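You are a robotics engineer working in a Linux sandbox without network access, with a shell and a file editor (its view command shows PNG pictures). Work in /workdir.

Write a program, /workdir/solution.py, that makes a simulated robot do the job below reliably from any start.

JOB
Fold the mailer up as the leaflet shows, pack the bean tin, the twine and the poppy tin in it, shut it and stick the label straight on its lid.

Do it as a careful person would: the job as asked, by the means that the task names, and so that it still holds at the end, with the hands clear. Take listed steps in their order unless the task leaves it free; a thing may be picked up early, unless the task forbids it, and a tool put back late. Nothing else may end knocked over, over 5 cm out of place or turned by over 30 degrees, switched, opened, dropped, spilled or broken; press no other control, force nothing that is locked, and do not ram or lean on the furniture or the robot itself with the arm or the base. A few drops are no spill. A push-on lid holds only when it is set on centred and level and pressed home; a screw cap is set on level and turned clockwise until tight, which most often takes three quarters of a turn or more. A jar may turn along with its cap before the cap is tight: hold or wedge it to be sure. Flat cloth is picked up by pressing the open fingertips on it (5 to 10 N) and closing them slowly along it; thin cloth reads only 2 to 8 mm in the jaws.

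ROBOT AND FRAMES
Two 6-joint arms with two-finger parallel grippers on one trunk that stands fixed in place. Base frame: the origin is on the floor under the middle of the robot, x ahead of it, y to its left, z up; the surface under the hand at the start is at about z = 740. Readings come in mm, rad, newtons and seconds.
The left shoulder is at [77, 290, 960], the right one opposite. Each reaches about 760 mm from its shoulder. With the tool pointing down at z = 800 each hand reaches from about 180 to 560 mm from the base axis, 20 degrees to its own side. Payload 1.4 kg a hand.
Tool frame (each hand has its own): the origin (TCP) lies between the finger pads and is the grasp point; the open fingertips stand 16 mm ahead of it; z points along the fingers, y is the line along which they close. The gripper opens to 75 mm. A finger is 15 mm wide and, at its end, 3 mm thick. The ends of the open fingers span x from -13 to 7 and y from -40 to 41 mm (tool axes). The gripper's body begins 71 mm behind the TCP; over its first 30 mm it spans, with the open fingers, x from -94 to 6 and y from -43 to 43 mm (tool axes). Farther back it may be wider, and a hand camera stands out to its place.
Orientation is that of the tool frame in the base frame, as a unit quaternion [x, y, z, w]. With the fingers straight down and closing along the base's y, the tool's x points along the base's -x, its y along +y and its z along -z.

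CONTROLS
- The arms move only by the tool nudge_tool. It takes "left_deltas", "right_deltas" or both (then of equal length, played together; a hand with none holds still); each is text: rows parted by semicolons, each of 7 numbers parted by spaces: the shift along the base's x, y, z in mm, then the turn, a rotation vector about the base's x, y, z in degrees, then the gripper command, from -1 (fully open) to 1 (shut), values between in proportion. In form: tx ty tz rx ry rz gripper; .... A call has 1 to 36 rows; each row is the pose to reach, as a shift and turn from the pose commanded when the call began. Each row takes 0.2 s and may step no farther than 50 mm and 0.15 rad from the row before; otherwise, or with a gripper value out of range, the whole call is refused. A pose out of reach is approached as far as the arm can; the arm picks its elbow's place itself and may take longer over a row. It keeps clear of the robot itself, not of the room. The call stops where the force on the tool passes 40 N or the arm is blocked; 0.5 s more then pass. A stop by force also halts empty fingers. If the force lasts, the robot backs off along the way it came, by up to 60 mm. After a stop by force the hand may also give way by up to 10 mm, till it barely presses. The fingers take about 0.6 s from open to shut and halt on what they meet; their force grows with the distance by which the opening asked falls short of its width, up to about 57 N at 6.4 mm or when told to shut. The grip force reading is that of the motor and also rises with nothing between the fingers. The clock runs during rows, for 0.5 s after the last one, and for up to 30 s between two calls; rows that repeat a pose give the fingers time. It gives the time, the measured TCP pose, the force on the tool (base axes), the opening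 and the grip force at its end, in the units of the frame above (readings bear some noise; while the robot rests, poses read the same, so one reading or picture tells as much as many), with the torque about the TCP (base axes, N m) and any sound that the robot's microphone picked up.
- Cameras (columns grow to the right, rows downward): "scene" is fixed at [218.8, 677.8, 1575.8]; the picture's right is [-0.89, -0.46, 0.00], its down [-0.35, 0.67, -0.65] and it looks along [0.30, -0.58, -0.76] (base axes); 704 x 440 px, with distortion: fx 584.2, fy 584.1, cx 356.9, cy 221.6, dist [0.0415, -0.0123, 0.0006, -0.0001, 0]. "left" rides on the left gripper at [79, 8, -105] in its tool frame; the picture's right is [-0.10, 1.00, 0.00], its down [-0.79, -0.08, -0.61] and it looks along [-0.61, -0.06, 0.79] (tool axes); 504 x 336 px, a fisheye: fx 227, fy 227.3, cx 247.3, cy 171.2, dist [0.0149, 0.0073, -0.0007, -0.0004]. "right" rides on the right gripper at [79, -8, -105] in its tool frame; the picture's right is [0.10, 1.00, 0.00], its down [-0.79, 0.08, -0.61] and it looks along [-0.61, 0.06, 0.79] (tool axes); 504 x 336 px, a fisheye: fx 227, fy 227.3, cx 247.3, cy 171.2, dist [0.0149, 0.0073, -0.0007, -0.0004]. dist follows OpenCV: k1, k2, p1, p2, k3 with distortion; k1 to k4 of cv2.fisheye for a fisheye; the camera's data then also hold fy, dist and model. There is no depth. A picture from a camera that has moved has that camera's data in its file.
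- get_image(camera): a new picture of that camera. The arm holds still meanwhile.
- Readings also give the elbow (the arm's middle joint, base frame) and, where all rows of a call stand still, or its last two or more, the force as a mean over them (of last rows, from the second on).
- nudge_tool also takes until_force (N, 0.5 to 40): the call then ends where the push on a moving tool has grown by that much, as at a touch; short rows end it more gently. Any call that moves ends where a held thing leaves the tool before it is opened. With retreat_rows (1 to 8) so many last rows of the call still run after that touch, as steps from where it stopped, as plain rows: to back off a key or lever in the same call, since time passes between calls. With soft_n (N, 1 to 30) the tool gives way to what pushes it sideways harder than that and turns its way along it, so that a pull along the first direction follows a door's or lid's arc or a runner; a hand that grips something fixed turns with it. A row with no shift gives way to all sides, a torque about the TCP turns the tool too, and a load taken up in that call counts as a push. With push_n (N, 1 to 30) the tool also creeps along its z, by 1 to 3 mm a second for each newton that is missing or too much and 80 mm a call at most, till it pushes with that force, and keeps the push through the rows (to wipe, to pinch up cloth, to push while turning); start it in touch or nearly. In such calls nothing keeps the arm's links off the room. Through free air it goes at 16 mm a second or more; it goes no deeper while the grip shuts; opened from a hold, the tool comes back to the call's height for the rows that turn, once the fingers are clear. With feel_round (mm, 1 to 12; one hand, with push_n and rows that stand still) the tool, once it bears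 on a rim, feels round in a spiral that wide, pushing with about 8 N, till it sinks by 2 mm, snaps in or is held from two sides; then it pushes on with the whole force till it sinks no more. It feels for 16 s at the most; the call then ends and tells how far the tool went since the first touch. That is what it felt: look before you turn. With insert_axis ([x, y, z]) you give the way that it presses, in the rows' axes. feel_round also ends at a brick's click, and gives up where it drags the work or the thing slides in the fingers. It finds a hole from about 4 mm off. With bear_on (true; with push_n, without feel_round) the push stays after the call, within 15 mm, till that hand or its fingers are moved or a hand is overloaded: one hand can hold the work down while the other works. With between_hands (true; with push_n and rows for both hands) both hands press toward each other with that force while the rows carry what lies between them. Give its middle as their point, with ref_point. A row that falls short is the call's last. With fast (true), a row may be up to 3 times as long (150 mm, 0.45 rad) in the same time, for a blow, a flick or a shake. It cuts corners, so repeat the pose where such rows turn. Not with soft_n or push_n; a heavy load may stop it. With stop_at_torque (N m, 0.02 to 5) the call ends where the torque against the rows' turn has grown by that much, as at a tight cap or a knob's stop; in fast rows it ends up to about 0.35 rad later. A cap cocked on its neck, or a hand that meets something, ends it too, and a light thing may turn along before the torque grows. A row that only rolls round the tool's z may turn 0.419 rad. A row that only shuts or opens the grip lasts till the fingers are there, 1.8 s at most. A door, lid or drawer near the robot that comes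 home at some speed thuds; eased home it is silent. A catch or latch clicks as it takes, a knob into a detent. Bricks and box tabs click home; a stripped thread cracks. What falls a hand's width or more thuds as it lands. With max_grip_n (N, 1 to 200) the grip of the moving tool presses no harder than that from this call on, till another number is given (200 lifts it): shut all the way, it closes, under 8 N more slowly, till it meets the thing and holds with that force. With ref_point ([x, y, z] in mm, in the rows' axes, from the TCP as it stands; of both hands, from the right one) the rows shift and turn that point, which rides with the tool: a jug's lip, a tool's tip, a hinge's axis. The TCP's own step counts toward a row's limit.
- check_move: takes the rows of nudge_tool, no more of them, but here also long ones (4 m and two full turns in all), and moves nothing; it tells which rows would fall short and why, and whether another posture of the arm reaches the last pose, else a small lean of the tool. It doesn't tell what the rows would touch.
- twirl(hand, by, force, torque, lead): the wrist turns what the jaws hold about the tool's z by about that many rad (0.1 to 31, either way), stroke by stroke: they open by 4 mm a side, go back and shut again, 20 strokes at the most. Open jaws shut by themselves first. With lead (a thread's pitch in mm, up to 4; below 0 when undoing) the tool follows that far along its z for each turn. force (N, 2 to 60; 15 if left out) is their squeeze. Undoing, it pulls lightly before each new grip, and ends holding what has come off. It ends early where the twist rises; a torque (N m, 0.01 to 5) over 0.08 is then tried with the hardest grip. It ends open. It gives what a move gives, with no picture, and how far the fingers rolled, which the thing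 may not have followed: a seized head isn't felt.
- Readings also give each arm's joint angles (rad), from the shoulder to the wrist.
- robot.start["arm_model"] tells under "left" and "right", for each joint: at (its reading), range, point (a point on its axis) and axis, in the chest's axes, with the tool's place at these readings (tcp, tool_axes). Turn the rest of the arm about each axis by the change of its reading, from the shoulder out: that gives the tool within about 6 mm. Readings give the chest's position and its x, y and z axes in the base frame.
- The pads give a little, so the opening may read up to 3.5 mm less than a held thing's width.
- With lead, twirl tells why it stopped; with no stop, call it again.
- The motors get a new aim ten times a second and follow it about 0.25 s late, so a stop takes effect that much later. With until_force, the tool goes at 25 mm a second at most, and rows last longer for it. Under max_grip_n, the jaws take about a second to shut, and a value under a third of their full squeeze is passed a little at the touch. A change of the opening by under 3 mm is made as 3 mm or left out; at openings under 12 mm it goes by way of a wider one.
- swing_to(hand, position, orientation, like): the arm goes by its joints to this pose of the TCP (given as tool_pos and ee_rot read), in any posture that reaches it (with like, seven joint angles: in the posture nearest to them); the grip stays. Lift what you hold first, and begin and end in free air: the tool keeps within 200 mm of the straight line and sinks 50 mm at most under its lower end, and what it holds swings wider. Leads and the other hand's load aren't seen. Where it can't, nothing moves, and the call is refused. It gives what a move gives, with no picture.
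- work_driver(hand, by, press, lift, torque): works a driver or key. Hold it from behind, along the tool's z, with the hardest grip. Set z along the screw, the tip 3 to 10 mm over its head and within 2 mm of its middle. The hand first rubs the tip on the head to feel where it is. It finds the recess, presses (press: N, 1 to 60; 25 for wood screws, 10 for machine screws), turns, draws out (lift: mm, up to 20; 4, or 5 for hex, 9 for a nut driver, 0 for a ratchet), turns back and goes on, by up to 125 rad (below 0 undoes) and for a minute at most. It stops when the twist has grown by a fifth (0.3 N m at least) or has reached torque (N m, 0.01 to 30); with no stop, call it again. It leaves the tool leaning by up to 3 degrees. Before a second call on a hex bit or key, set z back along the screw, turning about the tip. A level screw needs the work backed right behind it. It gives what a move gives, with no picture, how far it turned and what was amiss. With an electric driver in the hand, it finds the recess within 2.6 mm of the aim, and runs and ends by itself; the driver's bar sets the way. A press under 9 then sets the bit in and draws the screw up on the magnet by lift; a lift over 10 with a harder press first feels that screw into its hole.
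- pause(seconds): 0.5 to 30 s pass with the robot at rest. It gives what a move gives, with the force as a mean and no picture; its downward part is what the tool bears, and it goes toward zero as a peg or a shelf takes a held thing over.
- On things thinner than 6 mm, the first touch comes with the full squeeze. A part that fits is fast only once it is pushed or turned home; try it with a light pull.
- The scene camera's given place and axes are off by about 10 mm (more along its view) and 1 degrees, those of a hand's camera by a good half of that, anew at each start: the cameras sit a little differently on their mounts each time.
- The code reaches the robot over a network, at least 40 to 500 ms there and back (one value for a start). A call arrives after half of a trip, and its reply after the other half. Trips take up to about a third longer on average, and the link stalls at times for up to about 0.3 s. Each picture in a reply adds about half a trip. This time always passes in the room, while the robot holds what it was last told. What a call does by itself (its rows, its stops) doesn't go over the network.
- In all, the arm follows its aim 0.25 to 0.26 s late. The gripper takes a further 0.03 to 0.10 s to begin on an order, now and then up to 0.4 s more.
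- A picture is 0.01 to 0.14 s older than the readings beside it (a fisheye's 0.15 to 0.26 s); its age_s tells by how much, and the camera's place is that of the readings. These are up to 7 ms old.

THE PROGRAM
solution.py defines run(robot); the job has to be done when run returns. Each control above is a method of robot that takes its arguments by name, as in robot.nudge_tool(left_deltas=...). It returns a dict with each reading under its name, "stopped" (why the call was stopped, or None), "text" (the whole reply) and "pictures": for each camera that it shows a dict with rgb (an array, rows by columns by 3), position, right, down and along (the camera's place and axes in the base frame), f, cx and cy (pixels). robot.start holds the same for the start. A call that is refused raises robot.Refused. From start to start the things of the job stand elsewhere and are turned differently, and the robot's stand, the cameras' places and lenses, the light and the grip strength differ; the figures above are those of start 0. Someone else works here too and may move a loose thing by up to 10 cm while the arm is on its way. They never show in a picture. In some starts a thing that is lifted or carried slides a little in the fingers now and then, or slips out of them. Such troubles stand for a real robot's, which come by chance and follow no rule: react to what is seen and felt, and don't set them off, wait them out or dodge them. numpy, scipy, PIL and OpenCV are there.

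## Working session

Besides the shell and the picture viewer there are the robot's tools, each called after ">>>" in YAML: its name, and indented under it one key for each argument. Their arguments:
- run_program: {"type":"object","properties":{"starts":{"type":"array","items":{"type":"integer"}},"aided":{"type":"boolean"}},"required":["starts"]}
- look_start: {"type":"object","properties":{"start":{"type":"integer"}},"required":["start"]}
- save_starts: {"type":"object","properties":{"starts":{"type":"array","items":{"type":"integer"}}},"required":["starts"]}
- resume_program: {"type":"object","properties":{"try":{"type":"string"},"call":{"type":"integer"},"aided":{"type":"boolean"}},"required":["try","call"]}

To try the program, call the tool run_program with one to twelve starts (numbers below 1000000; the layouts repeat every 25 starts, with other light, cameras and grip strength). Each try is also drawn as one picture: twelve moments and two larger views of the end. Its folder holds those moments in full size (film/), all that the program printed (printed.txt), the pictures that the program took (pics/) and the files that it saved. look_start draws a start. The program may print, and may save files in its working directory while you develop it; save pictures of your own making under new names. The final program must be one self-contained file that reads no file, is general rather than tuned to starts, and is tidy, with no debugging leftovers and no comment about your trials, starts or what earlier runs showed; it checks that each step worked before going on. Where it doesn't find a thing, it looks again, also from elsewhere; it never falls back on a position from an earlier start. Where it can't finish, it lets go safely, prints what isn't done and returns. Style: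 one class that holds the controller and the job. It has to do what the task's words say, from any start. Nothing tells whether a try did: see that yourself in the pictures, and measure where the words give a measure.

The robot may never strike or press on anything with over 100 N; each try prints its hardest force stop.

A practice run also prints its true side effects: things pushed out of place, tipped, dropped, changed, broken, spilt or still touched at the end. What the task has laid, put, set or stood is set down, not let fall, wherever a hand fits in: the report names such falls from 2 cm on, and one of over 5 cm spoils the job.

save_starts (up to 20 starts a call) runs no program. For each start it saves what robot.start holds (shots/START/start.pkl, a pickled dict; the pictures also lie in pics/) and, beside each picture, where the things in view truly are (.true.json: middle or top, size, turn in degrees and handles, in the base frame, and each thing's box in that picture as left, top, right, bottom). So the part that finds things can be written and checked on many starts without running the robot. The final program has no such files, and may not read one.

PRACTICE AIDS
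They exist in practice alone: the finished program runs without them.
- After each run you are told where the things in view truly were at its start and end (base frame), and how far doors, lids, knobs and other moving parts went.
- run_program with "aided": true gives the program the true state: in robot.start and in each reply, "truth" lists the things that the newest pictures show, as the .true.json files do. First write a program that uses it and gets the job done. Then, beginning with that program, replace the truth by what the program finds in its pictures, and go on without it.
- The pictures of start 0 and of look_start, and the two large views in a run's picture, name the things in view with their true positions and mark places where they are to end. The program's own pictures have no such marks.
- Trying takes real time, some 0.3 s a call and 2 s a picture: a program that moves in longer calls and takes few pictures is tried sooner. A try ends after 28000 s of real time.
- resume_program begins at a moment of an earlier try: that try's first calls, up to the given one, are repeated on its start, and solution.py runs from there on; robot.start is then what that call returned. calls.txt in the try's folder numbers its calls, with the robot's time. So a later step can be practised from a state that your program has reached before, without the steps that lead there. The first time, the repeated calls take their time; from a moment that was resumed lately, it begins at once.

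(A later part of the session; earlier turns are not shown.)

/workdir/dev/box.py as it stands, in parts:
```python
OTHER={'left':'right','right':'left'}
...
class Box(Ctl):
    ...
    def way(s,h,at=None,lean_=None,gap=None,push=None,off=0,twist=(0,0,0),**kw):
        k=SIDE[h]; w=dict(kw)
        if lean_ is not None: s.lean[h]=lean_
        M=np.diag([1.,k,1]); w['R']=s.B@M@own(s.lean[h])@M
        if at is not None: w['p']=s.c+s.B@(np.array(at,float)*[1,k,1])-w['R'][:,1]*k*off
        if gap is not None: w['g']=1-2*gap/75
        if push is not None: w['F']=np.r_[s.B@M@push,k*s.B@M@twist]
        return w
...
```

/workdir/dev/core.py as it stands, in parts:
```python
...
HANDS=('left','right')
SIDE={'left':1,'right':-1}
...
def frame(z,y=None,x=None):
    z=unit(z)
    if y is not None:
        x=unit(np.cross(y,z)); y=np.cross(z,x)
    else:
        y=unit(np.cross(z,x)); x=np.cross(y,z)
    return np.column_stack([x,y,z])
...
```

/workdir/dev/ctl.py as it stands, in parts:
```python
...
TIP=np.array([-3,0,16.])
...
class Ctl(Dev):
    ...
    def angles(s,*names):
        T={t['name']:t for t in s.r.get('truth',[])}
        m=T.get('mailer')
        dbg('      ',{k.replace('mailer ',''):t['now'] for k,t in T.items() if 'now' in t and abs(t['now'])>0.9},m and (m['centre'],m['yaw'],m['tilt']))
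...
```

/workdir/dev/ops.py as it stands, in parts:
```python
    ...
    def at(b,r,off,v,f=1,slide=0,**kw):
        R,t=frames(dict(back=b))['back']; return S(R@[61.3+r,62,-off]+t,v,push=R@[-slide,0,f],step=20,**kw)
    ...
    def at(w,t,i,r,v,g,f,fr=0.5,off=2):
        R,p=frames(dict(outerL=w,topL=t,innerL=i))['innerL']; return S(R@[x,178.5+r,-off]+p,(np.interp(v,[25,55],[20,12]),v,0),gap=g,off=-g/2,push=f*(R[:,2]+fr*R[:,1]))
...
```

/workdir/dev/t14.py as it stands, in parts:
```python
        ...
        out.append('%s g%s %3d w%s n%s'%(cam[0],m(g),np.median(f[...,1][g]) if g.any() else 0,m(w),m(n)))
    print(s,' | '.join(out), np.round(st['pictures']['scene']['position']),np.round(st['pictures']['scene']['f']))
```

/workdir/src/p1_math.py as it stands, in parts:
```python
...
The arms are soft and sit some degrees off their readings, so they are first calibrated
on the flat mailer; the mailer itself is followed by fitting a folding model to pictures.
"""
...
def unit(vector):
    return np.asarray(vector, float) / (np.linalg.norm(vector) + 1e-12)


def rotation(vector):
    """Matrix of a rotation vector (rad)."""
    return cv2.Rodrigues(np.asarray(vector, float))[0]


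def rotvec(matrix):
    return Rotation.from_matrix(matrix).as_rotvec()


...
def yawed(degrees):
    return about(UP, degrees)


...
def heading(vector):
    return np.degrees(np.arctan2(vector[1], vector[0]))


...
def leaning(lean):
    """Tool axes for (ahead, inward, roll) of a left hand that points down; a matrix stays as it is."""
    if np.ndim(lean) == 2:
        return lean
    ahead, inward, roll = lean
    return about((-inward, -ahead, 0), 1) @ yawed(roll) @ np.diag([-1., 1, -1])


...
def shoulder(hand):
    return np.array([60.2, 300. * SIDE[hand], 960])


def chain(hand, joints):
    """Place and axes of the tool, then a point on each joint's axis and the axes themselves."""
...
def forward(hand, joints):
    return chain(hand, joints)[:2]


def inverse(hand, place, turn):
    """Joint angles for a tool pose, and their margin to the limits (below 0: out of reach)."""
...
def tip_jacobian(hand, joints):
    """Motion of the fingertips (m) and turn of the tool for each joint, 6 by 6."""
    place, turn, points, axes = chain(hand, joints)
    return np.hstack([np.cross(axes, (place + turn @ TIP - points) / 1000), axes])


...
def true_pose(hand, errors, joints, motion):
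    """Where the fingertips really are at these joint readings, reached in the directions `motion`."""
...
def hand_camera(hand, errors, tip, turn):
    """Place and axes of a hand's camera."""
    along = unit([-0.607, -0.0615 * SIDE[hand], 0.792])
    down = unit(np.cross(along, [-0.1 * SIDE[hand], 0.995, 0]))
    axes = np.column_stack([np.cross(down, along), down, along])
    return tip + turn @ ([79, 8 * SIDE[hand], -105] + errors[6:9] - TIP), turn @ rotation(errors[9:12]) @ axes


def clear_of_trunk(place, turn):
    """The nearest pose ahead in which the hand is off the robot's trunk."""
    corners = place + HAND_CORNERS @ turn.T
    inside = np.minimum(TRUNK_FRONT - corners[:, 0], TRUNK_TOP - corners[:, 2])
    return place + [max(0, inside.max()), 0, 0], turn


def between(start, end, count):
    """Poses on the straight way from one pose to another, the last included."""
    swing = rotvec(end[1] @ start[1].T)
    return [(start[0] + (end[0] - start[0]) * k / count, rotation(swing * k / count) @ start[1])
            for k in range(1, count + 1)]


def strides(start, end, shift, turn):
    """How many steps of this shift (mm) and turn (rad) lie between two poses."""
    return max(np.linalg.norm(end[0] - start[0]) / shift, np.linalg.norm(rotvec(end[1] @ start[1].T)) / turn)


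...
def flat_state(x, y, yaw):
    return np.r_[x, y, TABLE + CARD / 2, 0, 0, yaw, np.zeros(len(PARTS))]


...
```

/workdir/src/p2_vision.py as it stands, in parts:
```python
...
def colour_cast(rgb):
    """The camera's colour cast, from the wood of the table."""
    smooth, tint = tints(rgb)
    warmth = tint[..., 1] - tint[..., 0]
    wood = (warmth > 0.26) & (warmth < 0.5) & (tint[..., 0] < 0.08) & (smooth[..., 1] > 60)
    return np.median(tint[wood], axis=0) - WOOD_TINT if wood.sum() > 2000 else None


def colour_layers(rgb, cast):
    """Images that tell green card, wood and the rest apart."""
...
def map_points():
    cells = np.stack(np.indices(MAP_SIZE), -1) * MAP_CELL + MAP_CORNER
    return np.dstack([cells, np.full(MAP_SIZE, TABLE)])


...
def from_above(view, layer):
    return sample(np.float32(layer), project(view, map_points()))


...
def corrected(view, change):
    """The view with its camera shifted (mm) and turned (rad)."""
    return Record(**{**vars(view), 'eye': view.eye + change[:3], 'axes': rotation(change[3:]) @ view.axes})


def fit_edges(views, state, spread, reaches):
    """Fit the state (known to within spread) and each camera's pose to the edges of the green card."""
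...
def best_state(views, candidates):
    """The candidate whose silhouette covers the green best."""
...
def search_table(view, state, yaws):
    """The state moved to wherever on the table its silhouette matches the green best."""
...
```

```bash
cd /workdir/src && cat > p3_control.py <<'E'
# ---------------------------------------------------------------- the controller and the job

def step(at=None, lean=None, **more):
    """A waypoint in the mailer's frame, with y outward on the moving hand's side; see MailerJob.waypoint."""
    return dict(at=at, lean=lean, **more)


def wait(rows):
    return step(rows=rows)


# Stances (fingertips, lean) from which a hand's camera sees the mailer.
LOW_VIEW = (-15, 175, 170), (8, 8, -75)
HIGH_VIEW = (-30, 205, 235), (8, 28, -75)
FRONT_VIEW = (-70, 150, 235), (15, 15, -40)
# Places of the fingertips that leave the scene camera's view free.
ASIDE = {'left': np.array([235, 50, 985.]), 'right': np.array([240, -500, 985.])}
UNKNOWNS = {'left': np.arange(42), 'right': np.arange(42, 84), 'scene': np.arange(84, 90)}


class MailerJob:
    def __init__(self, robot):
        self.robot = robot
        self.reading = robot.start
        self.random = np.random.default_rng(1)
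        self.casts = {}
        self.clicks = 0
        self.sights = []
        self.guess = np.zeros(90)
        self.guess_size = np.r_[ERROR_SIZES, ERROR_SIZES, [15] * 3, [0.025] * 3]
        self.calibration = self.guess.copy()
        self.state = flat_state(0, 0, 0)
        self.things = {}
        self.arms = {}
        for hand in HANDS:
            self.arms[hand] = Record(lag=FRICTION_LAG, bias=FRICTION_BIAS, trails=[], lean=(0, 0, 0), gap=FULL_GAP,
                                     astray=True, extra=np.zeros(3))
            self.take_over(hand)

    # ------------------------------------------------------------ readings

    def read_pose(self, hand):
        return (np.array(self.reading[hand + '_tool_pos'], float),
                Rotation.from_quat(self.reading[hand + '_ee_rot']).as_matrix())

    def read_joints(self, hand):
        """The joint angles, and for each the way it last moved (it trails its command)."""
        joints = inverse(hand, *self.read_pose(hand))[0]
        return joints, np.tanh((inverse(hand, *self.arms[hand].sent)[0] - joints) / 0.008)

    def errors(self, hand):
        return self.calibration[UNKNOWNS[hand]]

    def pose(self, hand):
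        """Where the fingertips are, and the tool's axes."""
        return true_pose(hand, self.errors(hand), *self.read_joints(hand))

    def opening(self, hand):
        return self.reading[hand + '_opening']

    def take_over(self, hand):
        """Go on from where the arm stands."""
        arm = self.arms[hand]
        arm.sent = self.read_pose(hand)
        arm.joints, arm.motion, arm.load = self.read_joints(hand)[0], np.zeros(6), np.zeros(6)
        arm.goal = self.pose(hand)

    def anchor(self, hand, turned=False):
        """Make the place where the fingertips have come to rest their goal."""
        arm = self.arms[hand]
        tip, turn = self.pose(hand)
        arm.goal = tip, turn if turned else arm.goal[1]
        arm.joints = self.solve(hand, *arm.goal, arm.motion)

    # ------------------------------------------------------------ moving

    def solve(self, hand, tip, turn, motion):
        """Joint readings at which the fingertips really have this pose."""
        aim, aim_turn = tip - turn @ TIP, turn
        for _ in range(3):
            got, got_turn = true_pose(hand, self.errors(hand), inverse(hand, aim, aim_turn)[0], motion)
            aim, aim_turn = aim + (tip - turn @ TIP) - (got - got_turn @ TIP), turn @ got_turn.T @ aim_turn
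        joints, margin = inverse(hand, aim, aim_turn)
        if margin < -0.2:
            raise RuntimeError(f'the {hand} hand cannot reach {np.round(tip)}')
        return joints

    def play(self, hand, plan, **options):
        """Run through (joints, gap, load), commanding ahead by the joints' friction and by their give under the load."""
        arm, rows = self.arms[hand], []
        last = arm.sent
        for joints, gap, load in plan:
            arm.motion = np.clip(arm.motion + (joints - arm.joints) / 0.002, -1, 1)
            arm.joints, arm.gap, arm.load = joints, gap, load
            ahead = joints + arm.bias + arm.motion * arm.lag + tip_jacobian(hand, joints) @ load / STIFFNESS
            pose = clear_of_trunk(*forward(hand, np.clip(ahead, JOINT_LOW + 0.01, JOINT_HIGH - 0.01)))
            rows += [(*part, 1 - 2 * gap / FULL_GAP) for part in between(last, pose, int(strides(last, pose, 48, 0.145)) + 1)]
            last = pose
        for first in range(0, len(rows), 36):
            batch = rows[first:first + 36]
            deltas = ';'.join(' '.join(f'{value:.2f}' for value in (
                *(place - arm.sent[0]), *np.degrees(rotvec(turn @ arm.sent[1].T)), grip)) for place, turn, grip in batch)
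            self.reading = self.robot.nudge_tool(**{hand + '_deltas': deltas}, **options)
            self.clicks += self.reading['text'].count('click')
            arm.sent = batch[-1][:2]
            if self.reading['stopped'] or 'out of reach' in self.reading['text']:
                arm.astray = not self.reading['stopped']
                self.take_over(hand)
                return False
        return True

    def glide(self, hand, *waypoints, **options):
        """Straight lines through waypoints in the room.

        Each may give: tip, turn, gap, load (force and torque to press with), pace (mm a row) and least rows.
        """
        arm, plan = self.arms[hand], []
        pose, gap, load, joints, motion = arm.goal, arm.gap, arm.load, arm.joints, arm.motion
        for point in waypoints:
            goal = np.array(point.get('tip', pose[0]), float), point.get('turn', pose[1])
            gap, new_load = point.get('gap', gap), np.r_[point.get('load', load), 0, 0, 0][:6]
            count = max(int(strides(pose, goal, point.get('pace', 10), 0.1)) + 1, point.get('rows', 1))
            for k, part in enumerate(between(pose, goal, count), 1):
                before, joints = joints, self.solve(hand, *part, motion)
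                motion = np.clip(motion + (joints - before) / 0.002, -1, 1)
                plan.append((joints, gap, load + (new_load - load) * k / count))
            pose, load = goal, new_load
        arm.goal = pose
        return self.play(hand, plan, **options)

    def sweep(self, hand, joints, gap=None):
        """Through free air, evenly in all joints."""
        arm = self.arms[hand]
        poses = [forward(hand, part) for part in np.linspace(arm.joints, joints, 11)]
        count = int(10 * max(strides(a, b, 40, 0.12) for a, b in zip(poses, poses[1:]))) + 1
        arm.goal = true_pose(hand, self.errors(hand), joints, np.zeros(6))
        return self.play(hand, [(part, arm.gap if gap is None else gap, np.zeros(6))
                                for part in [*np.linspace(arm.joints, joints, count + 1)[1:], joints]])

    def swing(self, hand, place, turn):
        """Let the robot itself plan the way; this also makes its commanded pose known."""
        like = np.insert(inverse(hand, place, turn)[0], 2, 0)
        self.reading = self.robot.swing_to(hand=hand, position=place.tolist(), like=like.tolist(),
                                           orientation=Rotation.from_matrix(turn).as_quat().tolist())
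        self.take_over(hand)
        if not self.reading['stopped']:
            self.arms[hand].sent = place, turn
        self.arms[hand].astray = False

    def travel(self, hand, tip, turn, gap=None):
        if self.arms[hand].astray:
            self.swing(hand, *self.read_pose(hand))
        return self.sweep(hand, self.solve(hand, np.asarray(tip, float), turn, np.zeros(6)), gap)

    def go_aside(self, hand):
        self.travel(hand, ASIDE[hand], yawed(heading(ASIDE[hand] - shoulder(hand))) @ leaning((0, 0, 0)))

    # ------------------------------------------------------------ moving about the mailer

    def site(self, hand):
        """Origin and axes of the mailer's frame; for the right hand it is mirrored."""
        return np.r_[self.state[:2], TABLE + CARD / 2], yawed(self.state[5]) * [1, SIDE[hand], 1]

    def waypoint(self, hand, at=None, lean=None, push=None, twist=NO_PUSH, finger=0, **more):
        """A step as a waypoint in the room.

        `at` is where the middle of the fingertips is to be, or with `finger`, the point
        that far along the closing line; `push` and `twist` are what the hand presses with.
        """
        arm, side = self.arms[hand], SIDE[hand]
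        origin, axes = self.site(hand)
        if lean is not None:
            arm.lean = lean
        more['turn'] = axes @ leaning(arm.lean) * [1, side, 1]
        if at is not None:
            more['tip'] = origin + axes @ at - more['turn'][:, 1] * side * finger
        if push is not None:
            more['load'] = np.r_[axes @ push, side * axes @ twist]
        return more

    def move(self, hand, *steps, **options):
        return self.glide(hand, *(self.waypoint(hand, **one) for one in steps), **options)

    def fly(self, hand, at, lean, gap=None, finger=0):
        point = self.waypoint(hand, at, lean, finger=finger)
        return self.travel(hand, point['tip'], point['turn'], gap)

    def insist(self, hand, one):
        """A step with the extra push (4 N at most) that the lag in the steps before has asked for."""
        arm = self.arms[hand]
        point = self.waypoint(hand, **one)
        point['load'] = point['load'] + np.r_[arm.extra, 0, 0, 0]
        self.glide(hand, point, {})
        slopes = tip_jacobian(hand, arm.joints)[:, :3]
        give = 1000 * slopes.T @ (slopes / STIFFNESS[:, None]) + 1.5 * np.eye(3)
        lag = arm.goal[0] - self.pose(hand)[0]
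        extra = arm.extra + 0.7 * np.linalg.solve(give, unit(lag) * max(0, np.linalg.norm(lag) - 2))
        arm.extra = unit(extra) * min(4, np.linalg.norm(extra))

    def where(self, hand):
        """The fingertips in the mailer's frame."""
        origin, axes = self.site(hand)
        return axes.T @ (self.pose(hand)[0] - origin)

    def rise(self, hand, height):
        """Stop pressing and go straight up."""
        tip = self.arms[hand].goal[0]
        self.glide(hand, dict(load=NO_PUSH), dict(tip=[*tip[:2], max(tip[2], TABLE + height)], pace=25))

    def hold_down(self, hand, at, lean, force, gap, height):
        self.fly(hand, (*at, height), lean, gap)
        self.move(hand, step((*at, 12), pace=20), step((*at, 3), pace=4), step(push=(0, 0, -force), rows=3))

    def pinch_wall(self, hand, at, lean, force):
        """Take a standing wall from above and press the mailer on the table by it."""
        self.fly(hand, (*at[:2], 115), lean, 35)
        self.move(hand, step(at, pace=12), step(gap=0, rows=5), max_grip_n=30)
        self.anchor(hand)
        self.move(hand, step(push=(0, 0, -force), rows=3))

    def let_go(self, hand):
        self.move(hand, step(push=NO_PUSH, rows=2), step(gap=35, rows=3), max_grip_n=200)
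        self.rise(hand, 125)
        self.fly(hand, *HIGH_VIEW)

    def until(self, what, done, act, tries=3):
        """Act till `done` holds."""
        for attempt in range(tries):
            if done():
                return
            act(attempt)
        if not done():
            raise RuntimeError(what)

E
cat > p4_see.py <<'E'
    # ------------------------------------------------------------ seeing

    def arm_spheres(self, hand):
        """Balls (x, y, z, radius) that cover an arm."""
        place, turn, points, _ = chain(hand, self.read_joints(hand)[0])
        links = np.vstack([np.linspace(points[k], points[k + 1], 6) for k in (1, 2, 3)])
        half = self.opening(hand) / 2
        parts = np.array([(-44, 0, -140, 45), (-44, 0, -85, 62), (-20, 0, -35, 28 + half / 2), (0, half, 0, 16),
                          (0, -half, 0, 16), (85, 0, -113, 30), (35, 0, -116, 20)])
        return np.vstack([np.c_[links, np.full(len(links), 55)], np.c_[place + parts[:, :3] @ turn.T, parts[:, 3]]])

    def camera_pose(self, sight, calibration):
        values = calibration[UNKNOWNS[sight.camera]]
        if sight.camera == 'scene':
            return sight.given[0] + values[:3], rotation(values[3:]) @ sight.given[1]
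        return hand_camera(sight.camera, values, *true_pose(sight.camera, values, *sight.given))

    def see(self, camera):
        """A new picture with its colour layers and the camera's pose."""
        picture = self.robot.get_image(camera=camera)['pictures'][camera]
        if self.casts.get(camera) is None:
            self.casts[camera] = colour_cast(picture['rgb'])
        view = Record(camera=camera, lens={key: picture[key] for key in ('model', 'dist', 'f', 'fy', 'cx', 'cy')},
                      **colour_layers(picture['rgb'], 0 if self.casts[camera] is None else self.casts[camera]))
        blind = np.pad(np.zeros(np.subtract(view.green.shape, 2), bool), 1, constant_values=True)
        if camera == 'scene':
            left, _, right = np.linalg.svd(np.column_stack([picture[key] for key in ('right', 'down', 'along')]))
            view.given, view.doubt = (np.array(picture['position'], float), left @ right), (1, 0.001)
        else:
            view.given = self.read_joints(camera)
            view.doubt = (4, 0.012) if self.arms[camera].load.any() else (1, 0.003)
            dark = cv2.connectedComponents(np.uint8((view.bright < 105) & ~view.green & ~view.wood))[1]
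            own = np.unique(dark[-8, [20, dark.shape[1] // 2, -20]])
            blind |= np.isin(dark, own[own > 0])
        view.usable = np.float32(cv2.dilate(np.uint8(blind), np.ones((9, 9), np.uint8)) == 0)
        view.arms = np.vstack([self.arm_spheres(hand) for hand in HANDS if hand != camera])
        view.eye, view.axes = self.camera_pose(view, self.calibration)
        return view

    def angle(self, crease):
        return self.state[SLOT[crease]]

    def expect(self, angles):
        for crease, angle in angles.items():
            self.state[SLOT[crease]] = angle

    def estimate(self, views, unsure):
        """Fit the mailer to pictures; `unsure` gives the range of the creases that may have changed much."""
        state = self.state.copy()
        spread = np.r_[12, 12, 0.7, 0.6, 0.6, 4, 0.3, np.full(len(PARTS) - 1, 4.)]
        for crease in unsure:
            spread[SLOT[crease]] = 10
        for reaches in ((12, 7), (7, 4, 3)):
            for crease, (low, high) in unsure.items():
                trials = np.tile(state, (int((high - low) / 4) + 2, 1))
                trials[1:, SLOT[crease]] = np.linspace(low, high, len(trials) - 1)
                if crease == 'base':
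                    trials[:, SLOT['back']] = np.maximum(trials[:, SLOT['back']], trials[:, SLOT['base']])
                state = best_state(views, trials)
            fit = fit_edges(views, state, spread, reaches)
            state = fit.state
        return fit

    def look(self, hand, stance=HIGH_VIEW, unsure=None):
        """Find the mailer's place and folds anew, if need be from elsewhere and all over the table."""
        unsure = unsure or {}
        for where in (stance, FRONT_VIEW, HIGH_VIEW):
            self.fly(hand, *where)
            views = [self.see(camera) for camera in (hand, OTHER[hand], 'scene')]
            fit, known = self.estimate(views, unsure), self.state
            for view in (views[0], views[2]):
                if fit.share < 0.55:
                    self.state = search_table(view, known, range(-60, 61, 5))
                    fit = max(fit, self.estimate(views, unsure), key=lambda one: one.found)
            self.state = known
            if fit.share >= 0.55 and fit.found > 40:
                self.state = fit.state
                return
        raise RuntimeError('the mailer cannot be made out')

    # ------------------------------------------------------------ calibration on the flat mailer

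    def misfit(self, sight, calibration):
        """Weighted gap between where the model puts a camera and where its picture of the blank does."""
        x, y, yaw = calibration[sight.blank]
        eye, axes = self.camera_pose(sight, calibration)
        return sight.weight @ np.r_[eye - [x, y, 0] - yawed(yaw) @ sight.eye, rotvec(axes @ (yawed(yaw) @ sight.axes).T)]

    def measure_blank(self, view):
        """The camera's pose as the outline of the flat blank tells it."""
        view.doubt = 20, 0.08
        fit = fit_edges([view], self.state, np.zeros(len(SLOT)), (20, 14, 9, 5, 3, 3))
        if fit.share < 0.7:
            seen = search_table(view, self.state, range(-12, 13, 3))
            turn = yawed(self.state[5] - seen[5])
            view.eye, view.axes = self.state[:3] + turn @ (view.eye - seen[:3]), turn @ view.axes
            fit = fit_edges([view], self.state, np.zeros(len(SLOT)), (20, 14, 9, 5, 3, 3))
        return fit

    def learn(self, view):
        """Add a picture of the flat blank to the calibration."""
        fit = self.measure_blank(view)
        if fit.share < 0.7 or fit.found < 60:
            return False
        view, back = corrected(view, fit.camera), yawed(-self.state[5])
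        cover = fit.camera_cover + np.diag([0.4] * 3 + [0.0015] * 3) ** 2
        sight = Record(camera=view.camera, given=view.given, blank=len(self.guess) - np.array([3, 2, 1]),
                       eye=back @ (view.eye - [*self.state[:2], 0]), axes=back @ view.axes,
                       weight=np.linalg.cholesky(np.linalg.inv(cover)).T)
        sight.columns = np.r_[UNKNOWNS[view.camera], sight.blank]
        nudges = np.diag(self.guess_size)[sight.columns] / 100
        sight.slopes = np.column_stack([self.misfit(sight, self.calibration + nudge) - self.misfit(sight, self.calibration - nudge)
                                        for nudge in nudges]) * 50
        self.sights.append(sight)
        self.adjust()
        return True

    def adjust(self):
        """Robust least squares over all sights for both arms, the scene camera and the blank's places."""
        for forgiving in (False, True):
            normal, pull = np.eye(len(self.guess)), (self.guess - self.calibration) / self.guess_size
            for sight in self.sights:
                misfit = self.misfit(sight, self.calibration)
                weight = 1 / (1 + misfit @ misfit / 60) if forgiving else 1
                normal[np.ix_(sight.columns, sight.columns)] += weight * sight.slopes.T @ sight.slopes
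                pull[sight.columns] -= weight * sight.slopes.T @ misfit
            self.calibration = self.calibration + np.linalg.solve(normal, pull) * self.guess_size
        self.state = flat_state(*self.calibration[-3:])

    def safe_pose(self, hand, joints):
        """Whether the hand is well off the table, the label feeder, the leaflet and the trunk."""
        place, turn = forward(hand, joints)
        x, y, z = (place + HAND_CORNERS @ turn.T).T
        return bool(np.all((z > np.where((y > 160) | (x < 205), 885, 800)) & (x < 610)))

    def viewpoint(self, hand):
        """Joint angles for a picture of the blank from a random side, safely reached."""
        centre, axes = self.site('left')
        for _ in range(3000):
            tip = centre + axes @ self.random.uniform((-60, -130, 65), (140, 130, 180))
            turn = yawed(heading(tip - shoulder(hand))) @ leaning(self.random.uniform((-8, -42, -105), (40, 42, 105)))
            joints, margin = inverse(hand, tip - turn @ TIP, turn)
            eye, camera = hand_camera(hand, np.zeros(42), tip, turn)
            x, y, _ = axes.T @ (eye + camera[:, 2] * (TABLE - eye[2]) / min(camera[2, 2], -0.1) - centre)
            if margin > 0.08 and camera[2, 2] < -0.55 and eye[2] > 860 and -60 < x < 240 and abs(y) < 150 and all(
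                    self.safe_pose(hand, part) for part in np.linspace(self.arms[hand].joints, joints, 12)[1:]):
                return joints
        raise RuntimeError('there is no room to look at the mailer')

    def learn_friction(self, hand):
        """How far each joint trails its command in either direction."""
        arm = self.arms[hand]
        arm.trails.append((arm.motion, inverse(hand, *arm.sent)[0] - self.read_joints(hand)[0]))
        motions, trails = np.moveaxis(arm.trails, 0, -1)
        low, high = (np.array([np.median([*trails[k][motions[k] * sign > 0.9], FRICTION_BIAS[k] + sign * FRICTION_LAG[k]])
                               for k in range(6)]) for sign in (-1, 1))
        arm.bias, arm.lag = (high + low) / 2, (high - low) / 2

    def find_blank(self):
        """The flat mailer as the scene camera sees it, with the arms out of the way."""
        for hand in ('right', 'left'):
            self.go_aside(hand)
        for _ in range(3):
            view = self.see('scene')
            view.doubt = view.doubt if self.sights else (15, 0.025)
            state = search_table(view, flat_state(400, 0, 0), range(-180, 180, 5))
            fit = fit_edges([view], state, np.r_[20, 20, 0, 0, 0, 5, np.zeros(len(PARTS))], (12, 8, 5, 3, 3))
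            if fit.share > 0.6 and fit.found > 80:
                self.state = fit.state
                return view
        raise RuntimeError('the flat mailer is not found')

    def calibrate(self, counts):
        """Picture the flat blank from many sides; begin again if it is moved meanwhile."""
        view = self.find_blank()
        for _ in range(3):
            before = list(self.sights), self.guess, self.guess_size, self.calibration
            place = self.state[[0, 1, 5]]
            self.guess, self.calibration = np.r_[self.guess, place], np.r_[self.calibration, place]
            self.guess_size = np.r_[self.guess_size, 50, 50, 5]
            self.learn(view)
            learnt = [self.calibrate_hand(hand, count) for hand, count in counts.items()]
            assumed = self.state
            view = self.find_blank()
            if all(learnt) and np.all(np.abs(self.state - assumed)[[0, 1, 5]] < (4, 4, 1.2)):
                return view
            self.sights, self.guess, self.guess_size, self.calibration = before
            view = self.find_blank()
        raise RuntimeError('the arms cannot be calibrated')

    def calibrate_hand(self, hand, count):
        self.travel(OTHER[hand], [270, -430 * SIDE[hand], 985], leaning((0, 0, 0)))
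        self.travel(hand, [350, 130 * SIDE[hand], 940], leaning((0, 0, 0)), FULL_GAP)
        good = 0
        for _ in range(2 * count):
            if good < count:
                self.sweep(hand, self.viewpoint(hand))
                self.learn_friction(hand)
                good += self.learn(self.see(hand))
        self.rise(hand, 190)
        self.travel(hand, [300, 300 * SIDE[hand], 985], leaning((0, 0, 0)))
        return good == count

    def survey_table(self, view):
        """The table's near and right edges, and how far it is free behind the mailer."""
        top = cv2.morphologyEx(np.uint8(from_above(view, view.wood | view.green) > 0.5), cv2.MORPH_CLOSE, np.ones((3, 3), np.uint8))
        regions = cv2.connectedComponents(top)[1]
        top = regions == np.bincount(regions[top > 0]).argmax()
        wood = top & (from_above(view, view.wood) > 0.5)
        x, y = map_points()[:, 0, 0], map_points()[0, :, 1]
        lane = top[x > 600][:, (y > -130) & (y < 60)]
        self.table = Record(near=x[np.argmax(wood.sum(1) > 12)], right=y[np.argmax(wood.sum(0) > 20)],
                            far=np.percentile(x[x > 600][lane.argmin(0)], 35) - MAP_CELL / 2)

E
```

```text
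(no output)
```

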